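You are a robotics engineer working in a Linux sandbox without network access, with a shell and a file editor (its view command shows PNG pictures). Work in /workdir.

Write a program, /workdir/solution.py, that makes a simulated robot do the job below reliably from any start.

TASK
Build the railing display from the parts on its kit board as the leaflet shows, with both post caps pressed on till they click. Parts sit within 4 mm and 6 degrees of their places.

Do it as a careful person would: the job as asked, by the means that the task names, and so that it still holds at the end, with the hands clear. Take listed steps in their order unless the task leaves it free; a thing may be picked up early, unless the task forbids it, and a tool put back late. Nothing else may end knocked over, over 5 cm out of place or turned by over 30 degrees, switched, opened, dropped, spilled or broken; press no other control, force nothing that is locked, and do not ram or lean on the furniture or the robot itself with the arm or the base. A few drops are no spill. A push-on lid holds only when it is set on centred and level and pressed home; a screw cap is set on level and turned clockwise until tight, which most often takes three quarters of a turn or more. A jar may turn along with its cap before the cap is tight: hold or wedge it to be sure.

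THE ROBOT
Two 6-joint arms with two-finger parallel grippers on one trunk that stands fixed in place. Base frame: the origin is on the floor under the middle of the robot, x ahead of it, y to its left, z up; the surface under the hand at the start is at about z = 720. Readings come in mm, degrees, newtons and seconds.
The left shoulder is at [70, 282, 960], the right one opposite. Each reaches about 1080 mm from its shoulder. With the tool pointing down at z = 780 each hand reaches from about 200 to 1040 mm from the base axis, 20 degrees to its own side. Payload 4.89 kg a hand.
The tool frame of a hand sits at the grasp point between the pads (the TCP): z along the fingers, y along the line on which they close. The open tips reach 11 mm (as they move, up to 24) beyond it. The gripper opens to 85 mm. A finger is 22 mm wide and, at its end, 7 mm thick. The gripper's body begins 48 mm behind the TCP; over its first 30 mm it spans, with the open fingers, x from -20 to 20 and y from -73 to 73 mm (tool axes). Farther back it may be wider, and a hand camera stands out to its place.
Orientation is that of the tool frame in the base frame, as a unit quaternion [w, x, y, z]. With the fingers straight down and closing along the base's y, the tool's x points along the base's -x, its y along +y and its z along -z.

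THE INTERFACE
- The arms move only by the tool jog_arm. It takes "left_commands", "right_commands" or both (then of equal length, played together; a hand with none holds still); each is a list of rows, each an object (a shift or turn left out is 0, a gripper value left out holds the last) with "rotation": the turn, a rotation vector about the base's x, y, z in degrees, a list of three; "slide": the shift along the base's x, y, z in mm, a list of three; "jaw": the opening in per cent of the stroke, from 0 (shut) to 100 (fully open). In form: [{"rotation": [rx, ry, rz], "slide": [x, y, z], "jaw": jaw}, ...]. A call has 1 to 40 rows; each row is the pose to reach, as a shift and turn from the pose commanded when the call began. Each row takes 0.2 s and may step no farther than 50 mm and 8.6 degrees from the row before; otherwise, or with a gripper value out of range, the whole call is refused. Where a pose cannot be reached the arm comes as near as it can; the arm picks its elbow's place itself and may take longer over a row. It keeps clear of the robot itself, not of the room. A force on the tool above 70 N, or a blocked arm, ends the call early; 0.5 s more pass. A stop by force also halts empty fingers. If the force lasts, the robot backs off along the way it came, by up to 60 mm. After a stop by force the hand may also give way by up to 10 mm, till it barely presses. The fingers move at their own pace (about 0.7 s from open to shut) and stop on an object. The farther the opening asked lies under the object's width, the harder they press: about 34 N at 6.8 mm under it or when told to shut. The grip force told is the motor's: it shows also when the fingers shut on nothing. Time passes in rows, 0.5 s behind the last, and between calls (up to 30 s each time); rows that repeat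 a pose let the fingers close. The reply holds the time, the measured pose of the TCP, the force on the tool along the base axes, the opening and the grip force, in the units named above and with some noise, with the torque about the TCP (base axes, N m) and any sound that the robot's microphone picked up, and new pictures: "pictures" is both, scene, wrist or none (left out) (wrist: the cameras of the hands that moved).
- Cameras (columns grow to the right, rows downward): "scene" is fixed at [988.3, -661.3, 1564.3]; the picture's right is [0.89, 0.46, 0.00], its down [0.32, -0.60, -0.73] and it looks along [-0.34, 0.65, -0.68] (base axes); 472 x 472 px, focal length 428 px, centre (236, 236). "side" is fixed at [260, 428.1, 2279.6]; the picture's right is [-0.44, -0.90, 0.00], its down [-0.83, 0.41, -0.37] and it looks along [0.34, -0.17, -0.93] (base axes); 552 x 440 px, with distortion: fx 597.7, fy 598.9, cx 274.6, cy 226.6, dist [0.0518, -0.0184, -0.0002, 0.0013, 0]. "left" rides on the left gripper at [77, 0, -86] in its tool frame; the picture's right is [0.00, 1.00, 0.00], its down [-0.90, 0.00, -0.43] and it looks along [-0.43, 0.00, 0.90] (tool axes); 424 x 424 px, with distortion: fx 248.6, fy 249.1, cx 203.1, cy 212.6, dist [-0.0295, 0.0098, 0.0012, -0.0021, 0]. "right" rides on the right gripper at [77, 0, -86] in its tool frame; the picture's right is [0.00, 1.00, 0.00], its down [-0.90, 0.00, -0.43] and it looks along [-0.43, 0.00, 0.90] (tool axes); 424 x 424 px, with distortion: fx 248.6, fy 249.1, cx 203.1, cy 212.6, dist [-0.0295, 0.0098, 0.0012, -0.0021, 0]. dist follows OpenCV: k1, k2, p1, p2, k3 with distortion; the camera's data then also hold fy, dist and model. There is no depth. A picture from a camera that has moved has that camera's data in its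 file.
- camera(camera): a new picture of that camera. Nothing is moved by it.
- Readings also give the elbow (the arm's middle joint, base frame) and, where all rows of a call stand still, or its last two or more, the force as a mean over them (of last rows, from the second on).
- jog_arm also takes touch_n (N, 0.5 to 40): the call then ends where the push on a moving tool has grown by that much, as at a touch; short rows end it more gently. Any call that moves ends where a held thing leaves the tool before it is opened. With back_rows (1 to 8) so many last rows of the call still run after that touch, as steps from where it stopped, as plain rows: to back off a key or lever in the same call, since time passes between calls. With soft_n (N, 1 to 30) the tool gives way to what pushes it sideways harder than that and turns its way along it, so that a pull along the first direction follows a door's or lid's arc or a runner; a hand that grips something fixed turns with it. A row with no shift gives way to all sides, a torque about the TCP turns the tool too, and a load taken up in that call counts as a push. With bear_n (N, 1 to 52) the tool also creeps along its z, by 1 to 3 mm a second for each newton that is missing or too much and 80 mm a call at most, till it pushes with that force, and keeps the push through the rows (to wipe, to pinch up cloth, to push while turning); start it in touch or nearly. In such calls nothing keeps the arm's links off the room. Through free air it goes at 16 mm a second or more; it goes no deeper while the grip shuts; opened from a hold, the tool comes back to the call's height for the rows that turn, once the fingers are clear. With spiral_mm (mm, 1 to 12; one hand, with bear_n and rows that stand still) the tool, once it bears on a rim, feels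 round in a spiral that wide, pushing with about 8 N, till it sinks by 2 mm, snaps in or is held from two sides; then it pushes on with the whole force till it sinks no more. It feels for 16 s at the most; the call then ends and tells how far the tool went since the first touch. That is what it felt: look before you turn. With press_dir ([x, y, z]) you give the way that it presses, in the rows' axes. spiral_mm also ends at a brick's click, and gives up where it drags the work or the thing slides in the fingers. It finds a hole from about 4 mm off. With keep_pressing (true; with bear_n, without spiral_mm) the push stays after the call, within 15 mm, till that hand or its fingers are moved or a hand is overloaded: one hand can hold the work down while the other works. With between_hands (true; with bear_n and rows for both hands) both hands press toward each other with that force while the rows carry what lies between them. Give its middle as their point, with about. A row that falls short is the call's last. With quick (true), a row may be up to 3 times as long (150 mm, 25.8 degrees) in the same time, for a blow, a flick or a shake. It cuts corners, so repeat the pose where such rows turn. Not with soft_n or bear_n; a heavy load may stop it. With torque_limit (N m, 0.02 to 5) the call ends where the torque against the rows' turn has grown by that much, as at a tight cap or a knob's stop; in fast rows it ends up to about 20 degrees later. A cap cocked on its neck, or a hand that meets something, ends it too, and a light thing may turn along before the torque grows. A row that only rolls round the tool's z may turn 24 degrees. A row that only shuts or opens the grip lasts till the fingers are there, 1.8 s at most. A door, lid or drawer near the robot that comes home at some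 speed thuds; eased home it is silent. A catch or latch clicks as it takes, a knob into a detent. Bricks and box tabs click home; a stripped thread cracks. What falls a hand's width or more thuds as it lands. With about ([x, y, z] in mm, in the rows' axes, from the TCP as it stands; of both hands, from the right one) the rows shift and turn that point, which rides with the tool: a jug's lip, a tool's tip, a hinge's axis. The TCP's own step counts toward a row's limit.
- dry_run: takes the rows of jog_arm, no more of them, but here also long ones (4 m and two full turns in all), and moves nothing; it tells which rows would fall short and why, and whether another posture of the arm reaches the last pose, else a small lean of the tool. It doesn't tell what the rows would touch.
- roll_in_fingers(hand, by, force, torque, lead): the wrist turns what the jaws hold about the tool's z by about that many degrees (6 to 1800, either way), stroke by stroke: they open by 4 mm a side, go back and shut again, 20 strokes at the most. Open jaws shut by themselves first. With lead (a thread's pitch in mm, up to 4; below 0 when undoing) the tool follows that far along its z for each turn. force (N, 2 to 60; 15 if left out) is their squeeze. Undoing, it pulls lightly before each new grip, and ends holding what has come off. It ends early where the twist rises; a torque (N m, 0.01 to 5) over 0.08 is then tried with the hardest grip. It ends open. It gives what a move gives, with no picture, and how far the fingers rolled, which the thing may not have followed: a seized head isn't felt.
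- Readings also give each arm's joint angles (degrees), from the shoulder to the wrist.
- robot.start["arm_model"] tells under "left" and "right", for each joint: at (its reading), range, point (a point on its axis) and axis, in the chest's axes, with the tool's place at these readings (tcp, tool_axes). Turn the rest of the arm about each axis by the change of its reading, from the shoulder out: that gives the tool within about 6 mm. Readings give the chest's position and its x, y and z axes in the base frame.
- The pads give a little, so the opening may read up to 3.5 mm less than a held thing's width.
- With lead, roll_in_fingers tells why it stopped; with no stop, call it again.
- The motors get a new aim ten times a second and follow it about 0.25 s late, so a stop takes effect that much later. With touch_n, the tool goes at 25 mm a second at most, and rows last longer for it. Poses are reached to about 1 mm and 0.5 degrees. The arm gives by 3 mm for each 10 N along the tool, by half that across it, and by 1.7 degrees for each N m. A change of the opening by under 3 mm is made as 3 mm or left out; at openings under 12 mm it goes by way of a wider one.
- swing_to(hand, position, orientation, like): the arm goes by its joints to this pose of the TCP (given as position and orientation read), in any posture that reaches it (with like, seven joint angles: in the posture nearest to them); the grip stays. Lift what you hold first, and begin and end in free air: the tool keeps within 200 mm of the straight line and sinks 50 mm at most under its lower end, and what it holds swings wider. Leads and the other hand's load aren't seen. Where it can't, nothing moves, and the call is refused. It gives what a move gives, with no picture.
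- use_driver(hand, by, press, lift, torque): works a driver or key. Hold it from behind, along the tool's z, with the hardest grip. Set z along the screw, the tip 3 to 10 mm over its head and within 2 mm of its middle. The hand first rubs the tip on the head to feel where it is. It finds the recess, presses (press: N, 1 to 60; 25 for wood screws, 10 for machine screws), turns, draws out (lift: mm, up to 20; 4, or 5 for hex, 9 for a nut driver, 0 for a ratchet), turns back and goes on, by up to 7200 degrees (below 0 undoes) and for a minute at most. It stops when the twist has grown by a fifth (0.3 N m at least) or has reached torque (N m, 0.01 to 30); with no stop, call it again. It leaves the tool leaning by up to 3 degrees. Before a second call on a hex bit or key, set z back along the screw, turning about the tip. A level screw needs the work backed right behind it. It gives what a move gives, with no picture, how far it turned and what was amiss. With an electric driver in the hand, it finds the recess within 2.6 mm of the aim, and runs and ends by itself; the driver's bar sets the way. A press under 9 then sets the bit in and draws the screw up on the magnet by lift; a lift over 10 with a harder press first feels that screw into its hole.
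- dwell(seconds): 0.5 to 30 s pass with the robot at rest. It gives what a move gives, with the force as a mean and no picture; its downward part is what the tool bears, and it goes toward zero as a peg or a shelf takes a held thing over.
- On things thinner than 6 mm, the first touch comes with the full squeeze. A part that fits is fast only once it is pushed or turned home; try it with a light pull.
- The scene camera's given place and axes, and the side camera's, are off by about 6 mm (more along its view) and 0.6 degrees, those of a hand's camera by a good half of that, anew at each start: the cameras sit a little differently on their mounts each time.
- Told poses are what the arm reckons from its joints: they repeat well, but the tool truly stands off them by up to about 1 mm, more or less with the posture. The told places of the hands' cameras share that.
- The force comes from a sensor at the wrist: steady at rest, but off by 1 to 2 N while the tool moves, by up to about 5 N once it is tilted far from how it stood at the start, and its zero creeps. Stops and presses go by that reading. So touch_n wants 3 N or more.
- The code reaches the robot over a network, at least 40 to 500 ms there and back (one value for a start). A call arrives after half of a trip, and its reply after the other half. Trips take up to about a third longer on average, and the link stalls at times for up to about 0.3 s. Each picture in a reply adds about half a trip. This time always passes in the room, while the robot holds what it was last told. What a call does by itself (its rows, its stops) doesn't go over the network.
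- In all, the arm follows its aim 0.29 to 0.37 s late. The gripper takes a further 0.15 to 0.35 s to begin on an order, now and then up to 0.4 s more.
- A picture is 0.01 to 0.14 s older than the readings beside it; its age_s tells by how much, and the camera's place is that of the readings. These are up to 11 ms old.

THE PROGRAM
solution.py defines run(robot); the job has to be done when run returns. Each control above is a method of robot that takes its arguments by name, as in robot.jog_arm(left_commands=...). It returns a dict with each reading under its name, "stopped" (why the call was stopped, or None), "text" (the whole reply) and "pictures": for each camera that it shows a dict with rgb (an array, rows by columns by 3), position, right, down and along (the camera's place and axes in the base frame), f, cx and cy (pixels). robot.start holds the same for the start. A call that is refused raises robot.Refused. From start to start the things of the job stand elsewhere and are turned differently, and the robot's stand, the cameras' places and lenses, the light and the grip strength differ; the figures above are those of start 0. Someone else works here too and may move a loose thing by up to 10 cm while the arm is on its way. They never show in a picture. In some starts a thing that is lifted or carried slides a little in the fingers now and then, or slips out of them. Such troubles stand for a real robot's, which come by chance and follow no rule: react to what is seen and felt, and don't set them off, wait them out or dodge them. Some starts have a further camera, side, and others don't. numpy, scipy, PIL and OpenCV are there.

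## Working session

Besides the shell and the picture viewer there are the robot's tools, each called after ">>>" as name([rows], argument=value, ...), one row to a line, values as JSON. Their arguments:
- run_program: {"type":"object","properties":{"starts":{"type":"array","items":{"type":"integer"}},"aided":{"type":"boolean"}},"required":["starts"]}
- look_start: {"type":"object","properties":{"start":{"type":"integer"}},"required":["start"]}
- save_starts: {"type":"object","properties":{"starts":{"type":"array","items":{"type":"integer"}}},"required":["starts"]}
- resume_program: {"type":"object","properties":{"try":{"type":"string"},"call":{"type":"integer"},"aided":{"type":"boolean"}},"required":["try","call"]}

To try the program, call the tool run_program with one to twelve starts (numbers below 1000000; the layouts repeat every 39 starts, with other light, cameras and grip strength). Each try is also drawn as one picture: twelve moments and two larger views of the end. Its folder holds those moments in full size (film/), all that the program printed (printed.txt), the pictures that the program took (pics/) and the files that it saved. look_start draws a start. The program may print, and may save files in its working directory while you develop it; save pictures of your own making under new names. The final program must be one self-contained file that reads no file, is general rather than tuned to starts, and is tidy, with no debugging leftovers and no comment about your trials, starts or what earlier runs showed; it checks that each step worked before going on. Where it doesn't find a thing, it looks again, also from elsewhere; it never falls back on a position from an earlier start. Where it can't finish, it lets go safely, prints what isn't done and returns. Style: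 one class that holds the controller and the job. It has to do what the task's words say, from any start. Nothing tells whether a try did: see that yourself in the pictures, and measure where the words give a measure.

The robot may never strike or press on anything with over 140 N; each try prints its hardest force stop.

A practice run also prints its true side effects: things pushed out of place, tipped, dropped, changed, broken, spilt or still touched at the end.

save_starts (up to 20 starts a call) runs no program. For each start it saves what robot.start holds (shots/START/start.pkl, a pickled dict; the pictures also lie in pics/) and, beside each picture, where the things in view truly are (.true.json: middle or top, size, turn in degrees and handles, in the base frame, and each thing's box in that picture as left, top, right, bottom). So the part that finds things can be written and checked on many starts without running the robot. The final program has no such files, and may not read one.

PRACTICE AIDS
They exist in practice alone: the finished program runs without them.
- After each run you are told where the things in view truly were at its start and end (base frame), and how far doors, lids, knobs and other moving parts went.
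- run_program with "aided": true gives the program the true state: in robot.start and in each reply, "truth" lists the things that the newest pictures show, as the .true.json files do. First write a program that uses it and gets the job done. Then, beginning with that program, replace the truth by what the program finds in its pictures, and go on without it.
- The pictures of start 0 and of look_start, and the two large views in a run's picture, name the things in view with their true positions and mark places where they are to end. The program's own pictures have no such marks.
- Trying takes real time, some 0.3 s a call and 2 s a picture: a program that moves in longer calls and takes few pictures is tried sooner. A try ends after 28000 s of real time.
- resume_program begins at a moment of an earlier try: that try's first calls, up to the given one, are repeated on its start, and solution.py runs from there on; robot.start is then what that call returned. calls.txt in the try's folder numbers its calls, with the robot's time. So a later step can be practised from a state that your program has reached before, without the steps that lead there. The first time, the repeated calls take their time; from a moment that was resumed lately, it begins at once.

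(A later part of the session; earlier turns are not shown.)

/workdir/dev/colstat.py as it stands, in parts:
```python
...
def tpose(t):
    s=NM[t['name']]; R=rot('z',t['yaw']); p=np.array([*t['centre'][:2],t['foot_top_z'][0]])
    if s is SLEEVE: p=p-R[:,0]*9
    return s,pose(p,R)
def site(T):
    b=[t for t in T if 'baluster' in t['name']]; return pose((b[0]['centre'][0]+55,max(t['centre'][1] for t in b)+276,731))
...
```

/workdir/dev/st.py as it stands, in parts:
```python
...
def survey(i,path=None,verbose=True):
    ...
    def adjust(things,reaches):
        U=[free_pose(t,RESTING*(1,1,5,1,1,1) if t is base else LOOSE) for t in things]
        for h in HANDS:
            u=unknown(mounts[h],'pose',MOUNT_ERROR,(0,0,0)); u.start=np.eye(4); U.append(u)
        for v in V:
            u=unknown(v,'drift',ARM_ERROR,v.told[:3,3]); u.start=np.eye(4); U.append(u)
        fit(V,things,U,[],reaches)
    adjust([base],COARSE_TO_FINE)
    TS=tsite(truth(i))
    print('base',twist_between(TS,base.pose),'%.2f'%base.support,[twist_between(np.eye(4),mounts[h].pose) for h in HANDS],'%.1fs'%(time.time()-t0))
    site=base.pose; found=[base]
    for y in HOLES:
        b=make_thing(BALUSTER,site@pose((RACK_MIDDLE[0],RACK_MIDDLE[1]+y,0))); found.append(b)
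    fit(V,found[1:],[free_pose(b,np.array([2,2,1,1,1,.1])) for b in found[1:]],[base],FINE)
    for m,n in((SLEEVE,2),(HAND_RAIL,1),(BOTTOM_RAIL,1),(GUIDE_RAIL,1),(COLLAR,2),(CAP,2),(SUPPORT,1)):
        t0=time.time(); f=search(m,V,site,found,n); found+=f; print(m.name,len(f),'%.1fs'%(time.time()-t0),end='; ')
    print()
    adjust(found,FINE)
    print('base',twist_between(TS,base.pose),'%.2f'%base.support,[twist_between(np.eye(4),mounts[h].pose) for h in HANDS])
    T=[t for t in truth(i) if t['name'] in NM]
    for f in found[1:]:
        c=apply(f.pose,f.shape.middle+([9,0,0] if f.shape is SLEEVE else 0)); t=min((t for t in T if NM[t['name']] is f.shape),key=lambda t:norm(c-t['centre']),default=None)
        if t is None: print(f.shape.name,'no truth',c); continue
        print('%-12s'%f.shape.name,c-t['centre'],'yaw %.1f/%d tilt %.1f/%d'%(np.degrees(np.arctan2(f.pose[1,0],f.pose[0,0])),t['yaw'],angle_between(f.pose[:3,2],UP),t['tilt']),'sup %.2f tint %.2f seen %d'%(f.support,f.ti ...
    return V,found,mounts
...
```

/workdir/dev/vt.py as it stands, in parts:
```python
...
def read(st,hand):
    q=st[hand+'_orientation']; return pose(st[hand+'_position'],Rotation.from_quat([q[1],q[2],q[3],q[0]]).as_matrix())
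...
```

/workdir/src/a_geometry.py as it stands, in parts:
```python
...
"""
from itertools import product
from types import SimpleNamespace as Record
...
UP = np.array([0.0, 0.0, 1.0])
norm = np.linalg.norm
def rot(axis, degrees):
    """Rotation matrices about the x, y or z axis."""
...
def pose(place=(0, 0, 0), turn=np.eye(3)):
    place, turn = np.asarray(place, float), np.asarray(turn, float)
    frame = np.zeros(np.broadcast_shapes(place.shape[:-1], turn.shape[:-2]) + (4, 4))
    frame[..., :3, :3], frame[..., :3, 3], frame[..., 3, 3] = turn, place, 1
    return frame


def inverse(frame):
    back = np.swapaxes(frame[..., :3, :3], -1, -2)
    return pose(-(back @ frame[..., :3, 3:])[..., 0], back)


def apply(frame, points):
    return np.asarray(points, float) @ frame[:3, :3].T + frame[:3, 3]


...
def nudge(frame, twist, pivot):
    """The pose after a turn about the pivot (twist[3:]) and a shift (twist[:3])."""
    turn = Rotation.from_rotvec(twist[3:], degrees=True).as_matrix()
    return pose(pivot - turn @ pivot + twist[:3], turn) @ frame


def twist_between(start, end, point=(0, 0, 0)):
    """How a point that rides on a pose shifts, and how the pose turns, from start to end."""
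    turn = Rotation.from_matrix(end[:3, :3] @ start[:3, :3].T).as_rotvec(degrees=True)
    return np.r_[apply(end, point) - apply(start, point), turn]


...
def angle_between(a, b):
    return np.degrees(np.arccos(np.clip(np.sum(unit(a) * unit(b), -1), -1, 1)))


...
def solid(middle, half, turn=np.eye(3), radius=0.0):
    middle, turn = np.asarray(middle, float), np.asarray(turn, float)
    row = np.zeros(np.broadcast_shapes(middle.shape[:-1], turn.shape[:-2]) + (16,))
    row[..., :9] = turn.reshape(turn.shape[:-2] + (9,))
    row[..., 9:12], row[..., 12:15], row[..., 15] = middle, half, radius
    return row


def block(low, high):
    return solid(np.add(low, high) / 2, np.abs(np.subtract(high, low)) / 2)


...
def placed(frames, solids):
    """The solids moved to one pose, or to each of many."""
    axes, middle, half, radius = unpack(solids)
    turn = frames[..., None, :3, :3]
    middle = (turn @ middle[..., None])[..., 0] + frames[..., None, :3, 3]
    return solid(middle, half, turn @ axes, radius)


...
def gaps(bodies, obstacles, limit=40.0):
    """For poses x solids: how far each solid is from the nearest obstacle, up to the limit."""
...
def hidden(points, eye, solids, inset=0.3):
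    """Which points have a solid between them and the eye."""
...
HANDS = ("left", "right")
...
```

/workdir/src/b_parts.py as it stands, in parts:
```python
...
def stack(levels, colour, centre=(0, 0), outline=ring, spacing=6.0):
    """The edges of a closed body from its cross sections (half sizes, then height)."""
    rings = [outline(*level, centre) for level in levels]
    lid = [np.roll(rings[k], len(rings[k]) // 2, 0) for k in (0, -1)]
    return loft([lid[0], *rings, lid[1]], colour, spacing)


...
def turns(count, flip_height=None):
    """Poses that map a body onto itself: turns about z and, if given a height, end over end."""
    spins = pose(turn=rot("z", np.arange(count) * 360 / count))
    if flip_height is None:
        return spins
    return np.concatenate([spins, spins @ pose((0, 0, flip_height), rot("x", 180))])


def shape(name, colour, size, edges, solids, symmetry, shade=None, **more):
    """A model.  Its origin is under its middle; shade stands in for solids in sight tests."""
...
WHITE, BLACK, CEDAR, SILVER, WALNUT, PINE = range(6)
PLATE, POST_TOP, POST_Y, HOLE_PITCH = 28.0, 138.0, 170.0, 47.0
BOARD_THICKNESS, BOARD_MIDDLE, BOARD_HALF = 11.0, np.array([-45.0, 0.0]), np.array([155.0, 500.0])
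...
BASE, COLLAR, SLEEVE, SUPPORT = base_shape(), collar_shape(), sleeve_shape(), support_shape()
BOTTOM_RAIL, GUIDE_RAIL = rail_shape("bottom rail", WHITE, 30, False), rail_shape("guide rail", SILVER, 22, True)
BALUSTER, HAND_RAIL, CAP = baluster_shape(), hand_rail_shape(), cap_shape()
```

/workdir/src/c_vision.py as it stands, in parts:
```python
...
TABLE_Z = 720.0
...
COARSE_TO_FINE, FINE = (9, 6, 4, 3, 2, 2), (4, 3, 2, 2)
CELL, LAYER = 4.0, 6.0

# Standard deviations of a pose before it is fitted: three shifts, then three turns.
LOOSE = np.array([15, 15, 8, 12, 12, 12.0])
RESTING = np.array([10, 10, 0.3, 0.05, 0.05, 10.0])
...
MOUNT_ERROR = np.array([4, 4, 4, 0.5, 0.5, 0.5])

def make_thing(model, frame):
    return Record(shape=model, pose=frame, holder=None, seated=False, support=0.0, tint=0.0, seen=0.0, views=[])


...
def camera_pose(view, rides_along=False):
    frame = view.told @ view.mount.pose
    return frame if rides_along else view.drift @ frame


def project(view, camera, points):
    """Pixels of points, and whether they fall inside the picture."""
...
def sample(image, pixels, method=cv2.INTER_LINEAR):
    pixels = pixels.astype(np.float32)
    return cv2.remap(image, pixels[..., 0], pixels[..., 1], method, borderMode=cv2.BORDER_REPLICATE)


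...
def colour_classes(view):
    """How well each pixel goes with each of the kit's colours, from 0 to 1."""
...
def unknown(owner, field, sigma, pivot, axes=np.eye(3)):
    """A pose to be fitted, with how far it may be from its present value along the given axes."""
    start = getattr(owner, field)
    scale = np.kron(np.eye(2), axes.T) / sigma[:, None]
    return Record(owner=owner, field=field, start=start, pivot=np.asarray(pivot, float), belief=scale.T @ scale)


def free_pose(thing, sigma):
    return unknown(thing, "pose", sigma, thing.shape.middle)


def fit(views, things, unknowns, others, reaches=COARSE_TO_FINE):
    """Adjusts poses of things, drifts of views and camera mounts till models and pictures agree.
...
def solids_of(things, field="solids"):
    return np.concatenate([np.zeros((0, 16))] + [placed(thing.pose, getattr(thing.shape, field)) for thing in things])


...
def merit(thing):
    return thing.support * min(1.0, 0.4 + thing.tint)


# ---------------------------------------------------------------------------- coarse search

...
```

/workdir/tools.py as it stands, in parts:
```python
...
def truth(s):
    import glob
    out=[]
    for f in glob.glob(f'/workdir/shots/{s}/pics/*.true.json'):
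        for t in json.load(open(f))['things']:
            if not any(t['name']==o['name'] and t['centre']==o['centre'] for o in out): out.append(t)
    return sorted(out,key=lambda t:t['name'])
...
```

View /workdir/v/t.png

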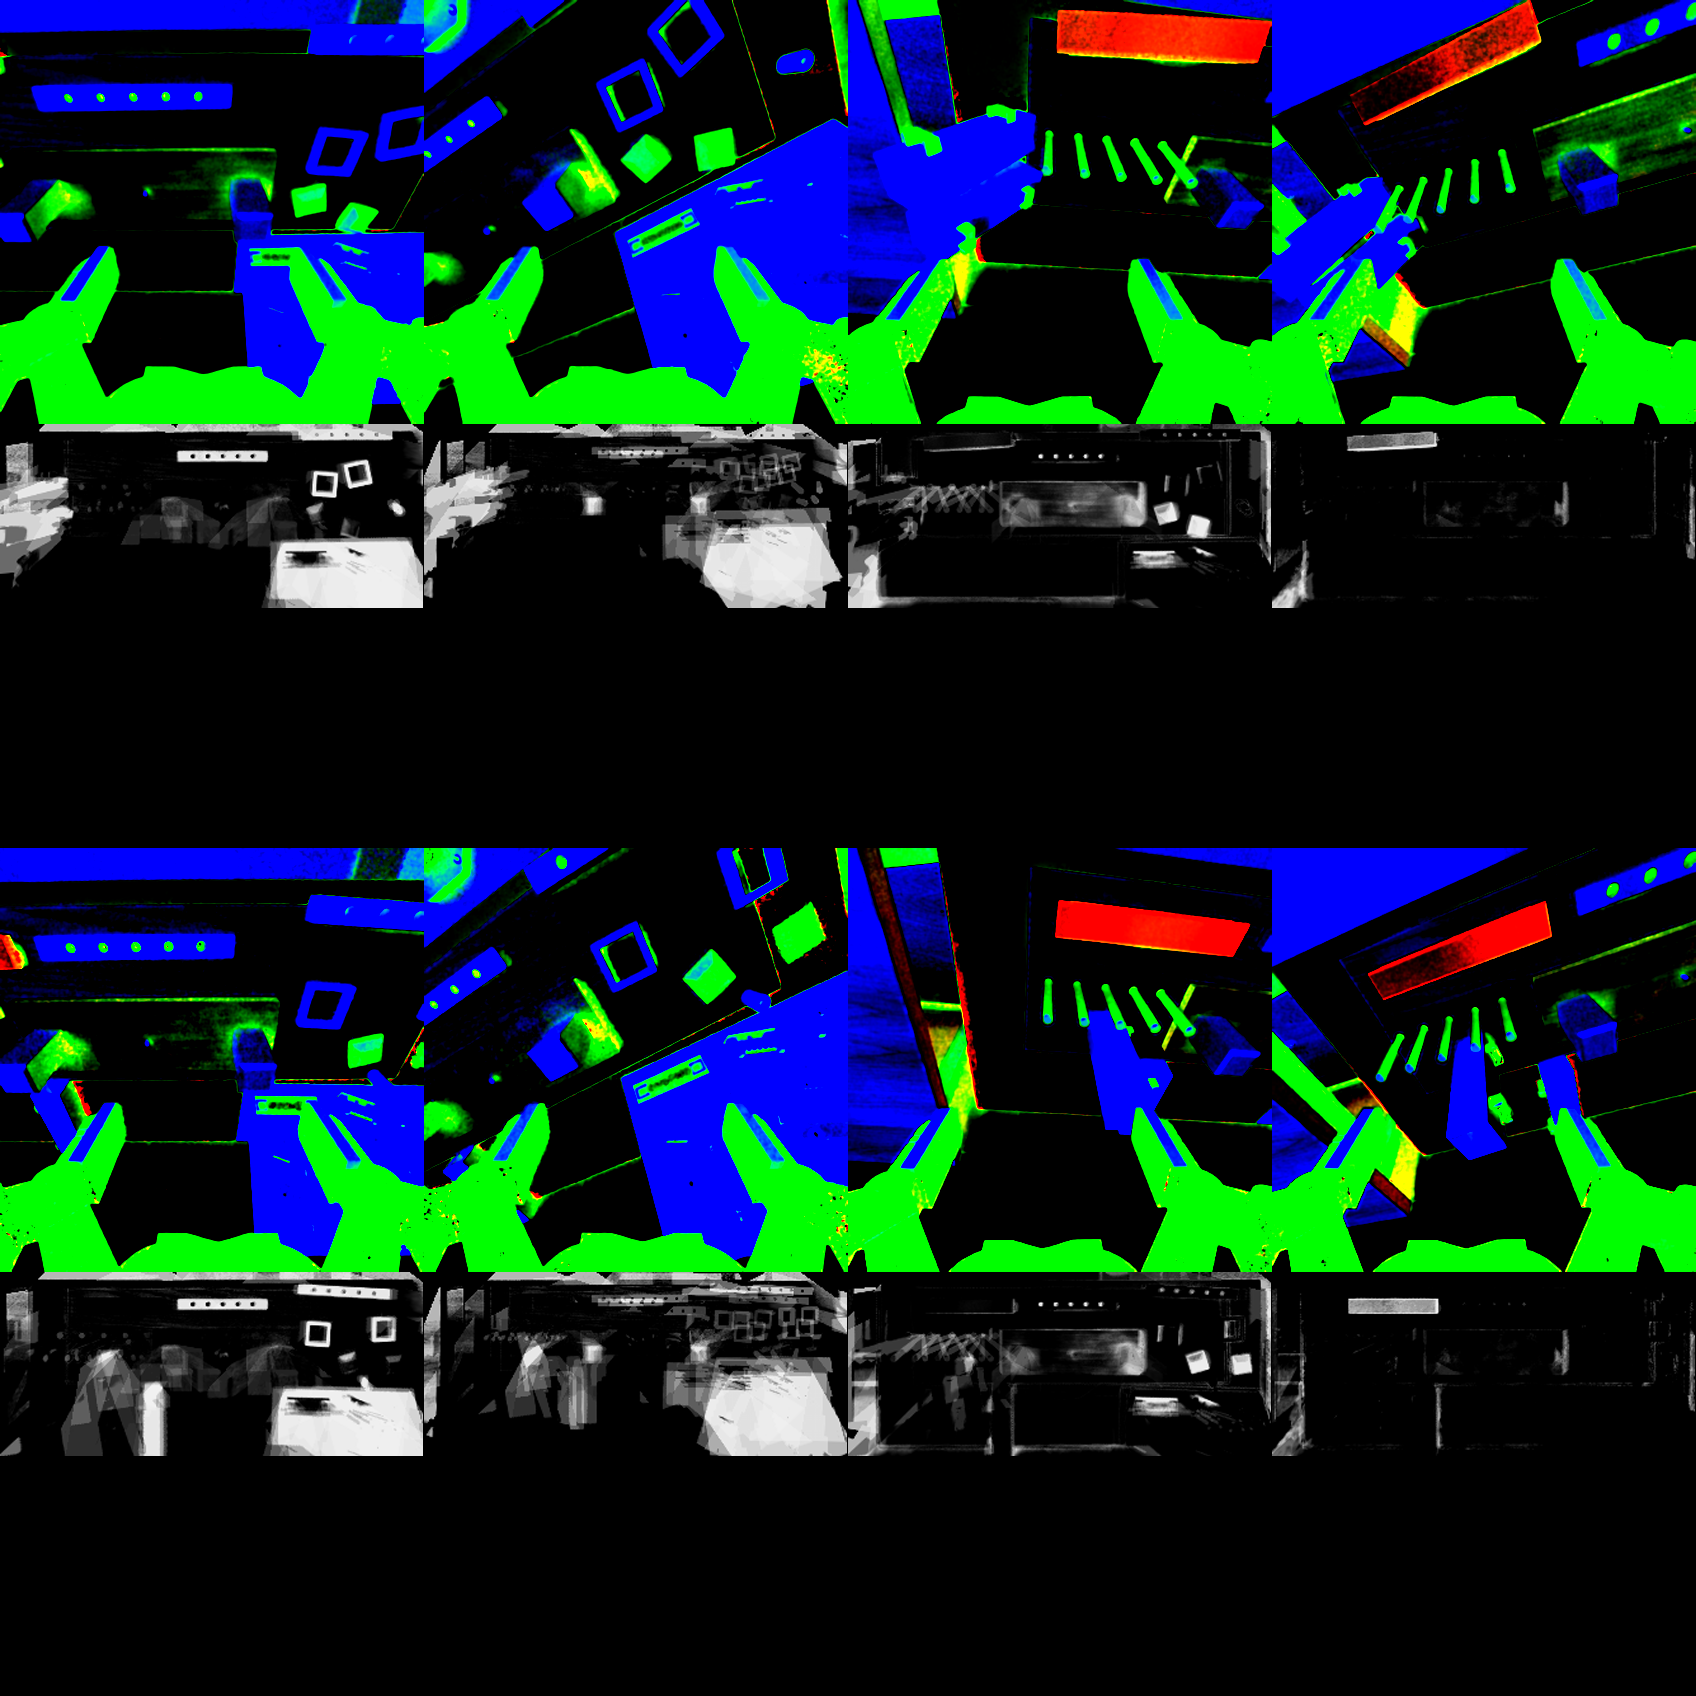

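```bash
cd /workdir; cat >> src/b_parts.py <<'EOF'

# The furniture round the kit, in site axes.
TABLE_LOW, TABLE_HIGH = np.array([-230.0, -615.0]), np.array([327.0, 617.0])
ROOM = np.array([
    block((*TABLE_LOW, -700), (*TABLE_HIGH, -BOARD_THICKNESS)),
    block((327, -1500, -700), (500, 1000, 1500)),                  # wall behind
    block((-1500, 667, -700), (500, 900, 1500)),                   # wall on the left
    block((-286, -1500, -700), (327, -618, 149)),                  # workbench
    block((-363, -863, 100), (-113, -663, 260)),                   # vice
    solid((247, 320, 100), (40, 212, 152), rot("y", 30))])         # leaflet
EOF
python - <<'EOF'
p='src/c_vision.py'; s=open(p).read()
s=s[:s.index('# ---------------------------------------------------------------------------- coarse search')].rstrip()+'\n'
s=s.replace('CELL, LAYER = 4.0, 6.0\n','')
open(p,'w').write(s)
p='src/a_geometry.py'; s=open(p).read()
s=s.replace('from itertools import product','from functools import lru_cache\nfrom itertools import product')
open(p,'w').write(s)
EOF
cat > src/d_search.py <<'EOF'
from c_vision import *  # BUILD


# ---------------------------------------------------------------------------- finding the parts

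CELL, LAYER, MARGIN = 4.0, 6.0, 64
LEVELS = (0.0, -BOARD_THICKNESS)
TRUSTED = 0.42
MODELS = {model.name: model for model in
          (BASE, COLLAR, SLEEVE, SUPPORT, BOTTOM_RAIL, GUIDE_RAIL, BALUSTER, HAND_RAIL, CAP)}


def pixel_weights(view, site, scenery):
    """Maps of the pixels that the robot leaves clear, and of those with only table or board behind."""
    camera = camera_pose(view)
    eye = camera[:3, 3]
    pixels = np.stack(np.meshgrid(*(np.arange(2, size, 4) for size in view.size)), -1)
    rays = np.dstack([(pixels - view.centre) / view.focus, np.ones(pixels.shape[:2])]) @ camera[:3, :3].T
    ground = (eye + rays * (eye[2] - site[2, 3] - PLATE - 2) / np.maximum(-rays[..., 2:], 0.2)).reshape(-1, 3)
    table = apply(inverse(site), ground + (ground - eye) * (PLATE + 13) / (eye[2] - site[2, 3] - PLATE - 2))[:, :2]
    plain = ((table > TABLE_LOW) & (table < TABLE_HIGH)).all(1) & ~hidden(ground, eye, scenery)
    return [cv2.resize(cv2.erode(mask.reshape(pixels.shape[:2]).astype(np.float32), np.ones((3, 3))), tuple(view.size))
            for mask in (~hidden(ground, eye, view.robot, -3), plain)]


def colour_volume(views, weights, site, low, high, colour):
    """A grid, and a function that tells for a layer above it how surely the colour fills each cell."""
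    xs, ys = np.arange(low[0], high[0], CELL), np.arange(low[1], high[1], CELL)
    grid = np.stack([*np.meshgrid(xs, ys, indexing="ij"), np.zeros((len(xs), len(ys)))], -1)
    images = [np.dstack([colour_classes(view)[colour] * clear * (0.4 + 0.6 * plain), clear])
              for view, (clear, plain) in zip(views, weights)]

    @lru_cache(maxsize=None)
    def layer(number):
        total = np.zeros(grid.shape[:2] + (2,), np.float32)
        for view, image in zip(views, images):
            pixels, inside = project(view, inverse(site) @ camera_pose(view), grid + number * LAYER * UP)
            total += sample(image, pixels) * inside[..., None]
        return np.pad(total[..., 0] / (total[..., 1] + 0.3), MARGIN)

    return grid, layer


def resting(model, turn, level):
    """The pose with that turn, the middle over the origin and the lowest point at that level."""
    x, y, _ = turn @ model.middle
    return pose((-x, -y, level - (model.points[model.colours == model.colour] @ turn.T)[:, 2].min()), turn)


def stances(model):
    """Groups of ways in which a part may stand, lie or lean, as far as its outline tells them apart."""
    def headings(first, last, step):
        return rot("z", np.arange(first, last, step))

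    lying = rot("x", 90)
    groups = {"base": [headings(-45, 46, 5)], "collar": [headings(0, 90, 10)], "cap": [headings(0, 90, 15)],
              "support": [[np.eye(3)], headings(0, 180, 20) @ lying],
              "baluster": [[np.eye(3)], headings(0, 180, 5) @ lying],
              "sleeve": [headings(0, 90, 15), headings(0, 180, 5) @ lying,
                         [heading @ rot("x", lean) @ spin for heading in headings(-45, 46, 15)
                          for lean in (15, 23, 31, 39) for spin in headings(0, 90, 30)]]}
    return [[resting(model, turn, level) for turn in group for level in (LEVELS[:1] if model is BASE else LEVELS)]
            for group in groups.get(model.name, [headings(0, 180, 3)])]


def thinned(points, count):
    """So many of the points, spread evenly."""
    chosen, distance = [], np.full(len(points), np.inf)
    for _ in range(min(count, len(points))):
        chosen.append(distance.argmax())
        distance = np.minimum(distance, norm(points - points[chosen[-1]], axis=1))
    return points[chosen]


@lru_cache(maxsize=None)
def templates(name):
    """For each stance of a part: the cells that it fills, and cells just beside it."""
    model = MODELS[name]
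    own = model.colours == model.colour
    skin = np.concatenate([(model.points[own, None] + model.across[own] * share).reshape(-1, 3)
                           for share in (0.1, 0.3, 0.5)])
    body = thinned(skin, 130)
    ways = rot("z", np.arange(0, 360, 45))[:, :, 0]
    groups = []
    for group in stances(model):
        groups.append([])
        for stance in group:
            inside = apply(stance, body)
            beside = (inside[:, None] + 11 * ways).reshape(-1, 3)
            beside = beside[gaps(solid(beside, (0, 0, 0)), placed(stance, model.solids), 10) > 7]
            cells = [np.round(points / (CELL, CELL, LAYER)).astype(int) for points in (inside, thinned(beside, 110))]
            groups[-1].append((stance, *cells))
    return groups


def coarse_search(volume, site, model, count):
    """The likeliest poses of a part in each group of stances, from the colour alone."""
    grid, layer = volume
    rows, columns = grid.shape[:2]

    def mean(cells):
        total = np.zeros((rows, columns), np.float32)
        for i, j, k in cells + (MARGIN, MARGIN, 0):
            total += layer(k)[i:i + rows, j:j + columns]
        return total / len(cells)

    found = []
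    for group in templates(model.name):
        best, which = np.zeros((rows, columns), np.float32), np.zeros((rows, columns), int)
        for number, (_, inside, beside) in enumerate(group):
            score = mean(inside) - 0.7 * mean(beside)
            which[score > best] = number
            best = np.maximum(best, score)
        for _ in range(count):
            cell = np.unravel_index(best.argmax(), best.shape)
            if best[cell] > 0.08:
                found.append(site @ pose(grid[cell]) @ group[which[cell]][0])
            best[norm(grid - grid[cell], axis=2) < max(0.5 * np.median(model.size), 20)] = 0
    return found


def look_alikes(model):
    """Poses, relative to a fitted one, in which the part has much the same outline."""
    if model is SLEEVE:
        return turns(4, model.size[2])
    rolls = {"collar": [0], "support": [0], "baluster": [0], "cap": [0, 180]}.get(model.name, [0, 90, 180, 270])
    return [pose(model.middle, rot("x", roll)) @ pose(-model.middle) for roll in rolls]


def middle_of(thing):
    return apply(thing.pose, thing.shape.middle)


def best_fit(views, model, frames, others, sigma=LOOSE, reaches=COARSE_TO_FINE, holder=None):
    """Fits a model from each of several poses and gives the one that the pictures bear out best."""
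    rivals = [make_thing(model, frame, holder) for frame in frames]
    for rival in rivals:
        fit(views, [rival], [free_pose(rival, sigma)], others, reaches)
    return max(rivals, key=merit)


def settled(views, thing, site, others):
    """A part that was found nearly flat on the board or the table, put exactly flat on it."""
    local = inverse(site) @ thing.pose
    axis = np.abs(local[2, :3]).argmax()
    normal = local[:3, axis] * np.sign(local[2, axis])
    x, y, _ = apply(local, thing.shape.middle)
    turn = Rotation.from_rotvec(np.cross(normal, UP)).as_matrix() @ local[:3, :3]
    lowest = apply(local, thing.shape.points)[:, 2].min()
    level = min(LEVELS, key=lambda height: abs(height - lowest))
    if angle_between(normal, UP) > 5 or abs(level - lowest) > 5:
        return thing
    flat = best_fit(views, thing.shape, [site @ pose((x, y, 0)) @ resting(thing.shape, turn, level)], others, RESTING, FINE)
    return flat if flat.support > 0.93 * thing.support else thing


def refined(views, thing, site, others):
    """The best of the poses next to a fitted one: shifted or rolled a little, then its look-alikes."""
    model = thing.shape
    axis = model.size.argmax() if model.size.max() > 100 else 2
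    for _ in range(2):
        if thing.support < 0.75:
            twists = [np.eye(6)[axis] * shift for shift in (0, -14, 14)] + [np.eye(6)[3 + axis] * turn for turn in (-20, 20)]
            thing = best_fit(views, model, [thing.pose @ nudge(np.eye(4), twist, model.middle) for twist in twists], others)
    thing = best_fit(views, model, thing.pose @ look_alikes(model), others, LOOSE, FINE)
    return settled(views, thing, site, others)


def overlaps(thing, others, depth=6.0):
    """Whether a part, as fitted, reaches into any of the others."""
    same_place = any(norm(middle_of(other) - middle_of(thing)) < 0.5 * np.median(thing.shape.size) for other in others)
    return same_place or gaps(placed(thing.pose, thing.shape.shade), solids_of(others, "shade")).min() < -depth


def search(models, views, site, others, low=TABLE_LOW - 20, high=TABLE_HIGH):
    """Looks for a list of parts in a stretch of the table and gives those that it is sure of."""
    scenery = np.concatenate([placed(site, ROOM), solids_of(others, "shade")])
    weights = [pixel_weights(view, site, scenery) for view in views]
    wanted, candidates, found = [model.name for model in models], [], []
    for name in dict.fromkeys(wanted):
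        model = MODELS[name]
        volume = colour_volume(views, weights, site, low, high, model.colour)
        rough = [make_thing(model, frame) for frame in coarse_search(volume, site, model, wanted.count(name) + 3)]
        fitted = [best_fit(views, model, [thing.pose], others) for thing in rough if not overlaps(thing, others, 10)]
        distinct = []
        for thing in sorted(fitted, key=merit, reverse=True):
            if len(distinct) < wanted.count(name) + 1 and not overlaps(thing, others + distinct):
                distinct.append(refined(views, thing, site, others + distinct))
        candidates += distinct
    for thing in sorted(candidates, key=merit, reverse=True):
        if thing.shape.name in wanted and merit(thing) > TRUSTED and not overlaps(thing, others + found):
            wanted.remove(thing.shape.name)
            found.append(thing)
    return found


def search_base(views):
    """The display's base: its dark plate gives the rough place, which is then shifted and turned."""
    def fitted(frame):
        base = make_thing(BASE, frame)
        drifts = [unknown(view, "drift", MOUNT_ERROR, view.told[:3, 3]) for view in views]
        fit(views, [base], [free_pose(base, RESTING * (4, 4, 4, 1, 1, 1)), *drifts], [], (14, 12, 9, 6, 4, 3, 3))
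        for item in drifts:
            item.owner.drift = item.start
        return base

    level = pose((0, 0, TABLE_Z + BOARD_THICKNESS))
    weights = [(pixel_weights(view, level, view.robot)[0], 1.0) for view in views]
    volume = colour_volume(views, weights, level, (450, -500), (1250, 900), WALNUT)
    best = max(map(fitted, coarse_search(volume, level, BASE, 4)), key=merit, default=make_thing(BASE, level))
    shifts, spins = pose(np.outer(np.arange(-125, 126, 25), (0, 1, 0))), pose(turn=rot("z", np.arange(-15, 16, 3)))
    for changes in (shifts, spins, shifts, spins):
        if best.support < 0.66:
            best = max(map(fitted, best.pose @ changes), key=merit)
    return best
EOF
python - <<'EOF'
p='/workdir/src/c_vision.py'; s=open(p).read()
s=s.replace('def make_thing(model, frame):','def make_thing(model, frame, holder=None):').replace('holder=None, seated','holder=holder, seated')
open(p,'w').write(s)
p='/workdir/src/d_search.py'; s=open(p).read()
s=s.replace("    return [pose(model.middle, rot(\"x\", roll)) @ pose(-model.middle) for roll in rolls]","    return pose(model.middle, rot(\"x\", rolls)) @ pose(-model.middle)")
open(p,'w').write(s)
p='/workdir/dev/st.py'; s=open(p).read()
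a=s.index("    for m,n in((SLEEVE"); b=s.index("    adjust(found,FINE)")
s=s[:a]+"    t0=time.time(); found+=search([SLEEVE,SLEEVE,HAND_RAIL,BOTTOM_RAIL,GUIDE_RAIL,COLLAR,COLLAR,CAP,CAP,SUPPORT],V,site,found); print(len(found)-6,'found %.1fs'%(time.time()-t0))\n"+s[b:]
s=s.replace("for f in found[1:]:","for f in found[6:]:").replace("    print('base',twist_between(TS,base.pose),'%.2f'%base.support,[twist_between(np.eye(4),mounts[h].pose) for h in HANDS],'%.1fs'%(time.time()-t0))\n","")
open(p,'w').write(s)
EOF
(python dev/st.py 37 2 > /tmp/a.txt 2>&1 &  python dev/st.py 31 10 > /tmp/b.txt 2>&1; wait); cat /tmp/a.txt /tmp/b.txt
```

```text
6 found 16.2s
base [ 0.49 -0.19 -0.61  0.03 -0.02 -0.07] 0.69 [array([ 0.05,  4.75, -1.8 ,  0.28, -0.08,  0.07]), array([ 5.09, -1.6 ,  1.96,  0.11,  0.11, -0.08])]
support      [ 0.66 -0.57  0.67] yaw 3.3/-48 tilt 1.2/0 sup 0.84 tint 0.98 seen 251
collar       [ 0.65 -0.15 -0.9 ] yaw -4.7/-95 tilt 0.3/0 sup 0.81 tint 0.95 seen 447
collar       [ 0.72 -0.19 -0.94] yaw 12.2/12 tilt 0.1/0 sup 0.81 tint 0.96 seen 359
guide rail   [ 0.22 -0.54 -0.46] yaw 89.9/-90 tilt 0.9/0 sup 0.79 tint 0.84 seen 464
cap          [ 1.65 -0.02 -1.22] yaw -15.9/164 tilt 1.6/0 sup 0.59 tint 0.88 seen 358
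sleeve       [-171.07  993.58   -3.01] yaw -88.3/180 tilt 141.5/32 sup 0.44 tint 0.80 seen 115
7 found 16.5s
base [ 1.32 -0.69 -0.63 -0.01  0.01 -0.03] 0.76 [array([-2.78,  0.8 , -0.  ,  0.2 , -0.32,  0.02]), array([ 2.86, -2.27, -1.29, -0.15,  0.23,  0.05])]
bottom rail  [ 1.34 -0.3  -0.72] yaw 86.8/-93 tilt 0.4/0 sup 0.94 tint 0.87 seen 539
guide rail   [ 1.21 -0.72 -1.01] yaw 90.0/-90 tilt 0.1/0 sup 0.92 tint 0.82 seen 456
collar       [ 1.4  -0.57 -1.3 ] yaw -4.0/-94 tilt 0.2/0 sup 0.89 tint 0.95 seen 405
collar       [ 1.2  0.3 -0.5] yaw -1.3/89 tilt 14.8/14 sup 0.85 tint 0.98 seen 417
sleeve       [ 1.25 -0.27 -0.32] yaw -89.8/-90 tilt 90.1/90 sup 0.85 tint 0.77 seen 703
sleeve       [ 0.73 -1.06 -0.41] yaw 98.3/98 tilt 0.1/0 sup 0.84 tint 0.84 seen 815
cap          [ 1.53 -0.37 -0.08] yaw 7.1/7 tilt 0.4/0 sup 0.62 tint 0.85 seen 313
7 found 15.8s
base [ 0.43  0.38 -2.02  0.04 -0.01  0.04] 0.73 [array([ 1.4 ,  1.35, -2.21, -0.33, -0.08, -0.1 ]), array([ 3.74, -2.14, -4.98,  0.37, -0.22,  0.22])]
support      [-0.19  1.51 -2.44] yaw -3.9/176 tilt 90.4/90 sup 0.91 tint 0.95 seen 170
bottom rail  [ 0.18  0.46 -1.84] yaw 90.1/-90 tilt 0.2/0 sup 0.91 tint 0.92 seen 712
guide rail   [ 0.36  0.12 -2.26] yaw 90.0/-90 tilt 179.9/0 sup 0.91 tint 0.80 seen 465
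collar       [ 0.2   0.26 -2.55] yaw 80.9/81 tilt 0.1/0 sup 0.88 tint 0.95 seen 407
sleeve       [ 0.35  0.07 -2.06] yaw -65.0/-65 tilt 0.1/0 sup 0.85 tint 0.73 seen 672
collar       [ 0.14  0.49 -2.42] yaw -0.4/179 tilt 0.3/0 sup 0.84 tint 0.96 seen 387
cap          [-0.42  1.3  -1.9 ] yaw 77.5/-13 tilt 1.2/1 sup 0.62 tint 0.85 seen 324
7 found 14.6s
base [-0.28  0.28  0.47 -0.02  0.03 -0.02] 0.71 [array([ 2.15,  1.53, -1.75, -0.48,  0.32, -0.2 ]), array([ 1.91,  0.07,  2.98, -0.14,  0.11, -0.07])]
bottom rail  [-0.17  0.6   0.19] yaw 84.7/-95 tilt 0.1/0 sup 0.92 tint 0.89 seen 604
guide rail   [-0.28  0.23  0.14] yaw 90.0/-90 tilt 179.8/0 sup 0.90 tint 0.80 seen 415
collar       [-0.22  0.35 -0.43] yaw 45.5/-45 tilt 0.3/0 sup 0.87 tint 0.93 seen 403
collar       [-0.06  0.65 -0.51] yaw 38.6/-51 tilt 0.3/0 sup 0.85 tint 0.95 seen 364
sleeve       [-2.25  0.38  2.35] yaw -125.8/16 tilt 90.3/90 sup 0.68 tint 0.62 seen 506
cap          [0.16 0.57 0.42] yaw -10.1/-10 tilt 0.3/0 sup 0.70 tint 0.84 seen 374
cap          [0.17 1.07 0.24] yaw 17.3/17 tilt 0.5/0 sup 0.68 tint 0.86 seen 285
```

```bash
cd /workdir; cat > /tmp/t.py <<'EOF'
import sys; sys.path[:0]=['/workdir/dev']
from st import *
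import st,d_search
st.search=lambda *a,**k:[]
ims=[]
for i in (37,2):
    V,found,m=survey(i); site=found[0].pose
    W=[pixel_weights(v,site,np.concatenate([placed(site,ROOM),solids_of(found,'shade')])) for v in V]
    for model in (HAND_RAIL,CAP,SUPPORT,BOTTOM_RAIL):
        T=[t for t in truth(i) if NM.get(t['name']) is model]
        vol=colour_volume(V,W,site,TABLE_LOW-20,TABLE_HIGH,model.colour)
        print(model.name,[t['centre'] for t in T])
        for f in coarse_search(vol,site,model,4):
            th=make_thing(model,f); o=overlaps(th,found,10); r=best_fit(V,model,[f],found)
            print('   ',middle_of(th).round(),o,middle_of(r).round(),'%.2f %.2f %d'%(r.support,r.tint,r.seen))
        for t in T:
            r=best_fit(V,model,[tpose(t)[1]],found); print('  true',middle_of(r).round(),'%.2f %.2f %d'%(r.support,r.tint,r.seen),overlaps(r,found))
EOF
python /tmp/t.py
```

```text
0 found 0.0s
base [ 0.51 -0.05 -0.67  0.02 -0.01 -0.06] 0.69 [array([ 0.19,  4.84, -1.71,  0.3 , -0.08,  0.06]), array([ 5.15, -1.49,  2.02,  0.12,  0.12, -0.08])]
hand rail [[618.0, -142.0, 739.0]]
    [ 615. -140.  732.] True [ 617. -143.  737.] 0.68 0.73 37
    [ 619. -164.  732.] True [ 617. -152.  732.] 0.58 0.59 42
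    [ 615. -116.  732.] True [ 615. -119.  734.] 0.37 0.54 42
    [ 619. -188.  732.] True [ 619. -192.  734.] 0.36 0.48 41
  true [ 617. -143.  737.] 0.66 0.73 37 False
cap [[845.0, 481.0, 748.0], [886.0, 584.0, 748.0]]
    [896. 588. 737.] True [887. 584. 747.] 0.58 0.86 355
    [848. 484. 736.] True [846. 481. 747.] 0.69 0.82 347
    [864. 588. 748.] False [867. 588. 747.] 0.24 0.56 348
    [848. 388. 747.] True [854. 382. 743.] 0.33 0.77 128
  true [846. 481. 747.] 0.70 0.81 351 False
  true [887. 584. 747.] 0.58 0.87 352 False
support [[828.0, 733.0, 742.0]]
    [828. 732. 742.] False [829. 733. 743.] 0.84 0.98 251
    [663.  60. 753.] False [662.  59. 752.] 0.16 0.95 185
    [663. 112. 753.] False [663. 113. 752.] 0.19 0.87 198
    [663. 160. 753.] False [665. 162. 757.] 0.23 0.85 218
    [663.  60. 742.] False [663.  63. 740.] 0.27 0.74 211
    [664. 300. 742.] False [667. 299. 748.] 0.50 0.76 146
    [828. 732. 743.] False [833. 737. 735.] 0.42 0.70 172
    [664. 196. 742.] False [666. 199. 743.] 0.33 0.89 193
  true [829. 733. 743.] 0.84 0.98 252 False
bottom rail [[595.0, 573.0, 735.0]]
    [664. 184. 745.] False [663. 183. 737.] 0.84 0.84 415
    [663. 164. 745.] False [663. 167. 736.] 0.39 0.85 430
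    [664. 204. 745.] False [664. 198. 737.] 0.42 0.86 431
    [663. 144. 745.] False [663. 135. 738.] 0.59 0.67 454
  true [595. 573. 735.] 0.79 0.91 396 False
0 found 0.0s
base [ 1.39 -0.56 -0.63 -0.01  0.01 -0.03] 0.75 [array([-2.7 ,  0.82, -0.05,  0.2 , -0.31,  0.  ]), array([ 2.86, -2.12, -1.25, -0.14,  0.24,  0.05])]
hand rail [[668.0, -137.0, 744.0]]
    [ 672. -140.  732.] True [ 669. -138.  741.] 0.77 0.84 63
    [ 672. -164.  732.] True [ 668. -149.  738.] 0.58 0.63 56
    [ 672. -116.  732.] True [ 671. -119.  730.] 0.44 0.57 30
    [ 672. -188.  732.] True [ 670. -178.  740.] 0.42 0.48 42
  true [ 669. -138.  742.] 0.77 0.84 63 False
cap [[857.0, 725.0, 737.0], [846.0, 582.0, 748.0]]
    [853. 587. 736.] True [848. 582. 748.] 0.78 0.85 345
    [857. 727. 736.] False [858. 725. 737.] 0.62 0.85 314
    [860. 379. 736.] True [859. 377. 736.] 0.34 0.75 81
    [845. 699. 747.] False [844. 699. 749.] 0.22 0.46 334
  true [858. 725. 737.] 0.62 0.85 314 False
  true [848. 582. 748.] 0.78 0.85 345 False
support [[912.0, 632.0, 753.0]]
    [664.  60. 753.] False [664.  59. 751.] 0.15 0.94 166
    [629. 636. 753.] False [628. 635. 750.] 0.18 0.97 173
    [664. 112. 753.] False [663. 112. 754.] 0.21 0.88 202
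    [625. 540. 753.] False [623. 540. 753.] 0.21 0.96 250
    [633. 688. 742.] False [632. 684. 750.] 0.37 0.92 174
    [625. 576. 742.] False [623. 577. 733.] 0.32 0.93 211
    [629. 628. 742.] False [627. 630. 748.] 0.31 0.89 181
    [625. 556. 742.] False [628. 548. 751.] 0.42 0.93 244
  true [914. 632. 753.] 0.86 0.94 296 False
bottom rail [[624.0, 566.0, 746.0]]
    [625. 564. 745.] False [625. 566. 745.] 0.94 0.92 522
    [625. 544. 745.] False [624. 550. 745.] 0.42 0.87 542
    [625. 584. 745.] False [625. 582. 745.] 0.42 0.93 562
    [664. 184. 745.] False [664. 182. 737.] 0.93 0.79 430
  true [625. 566. 745.] 0.93 0.93 525 False
```

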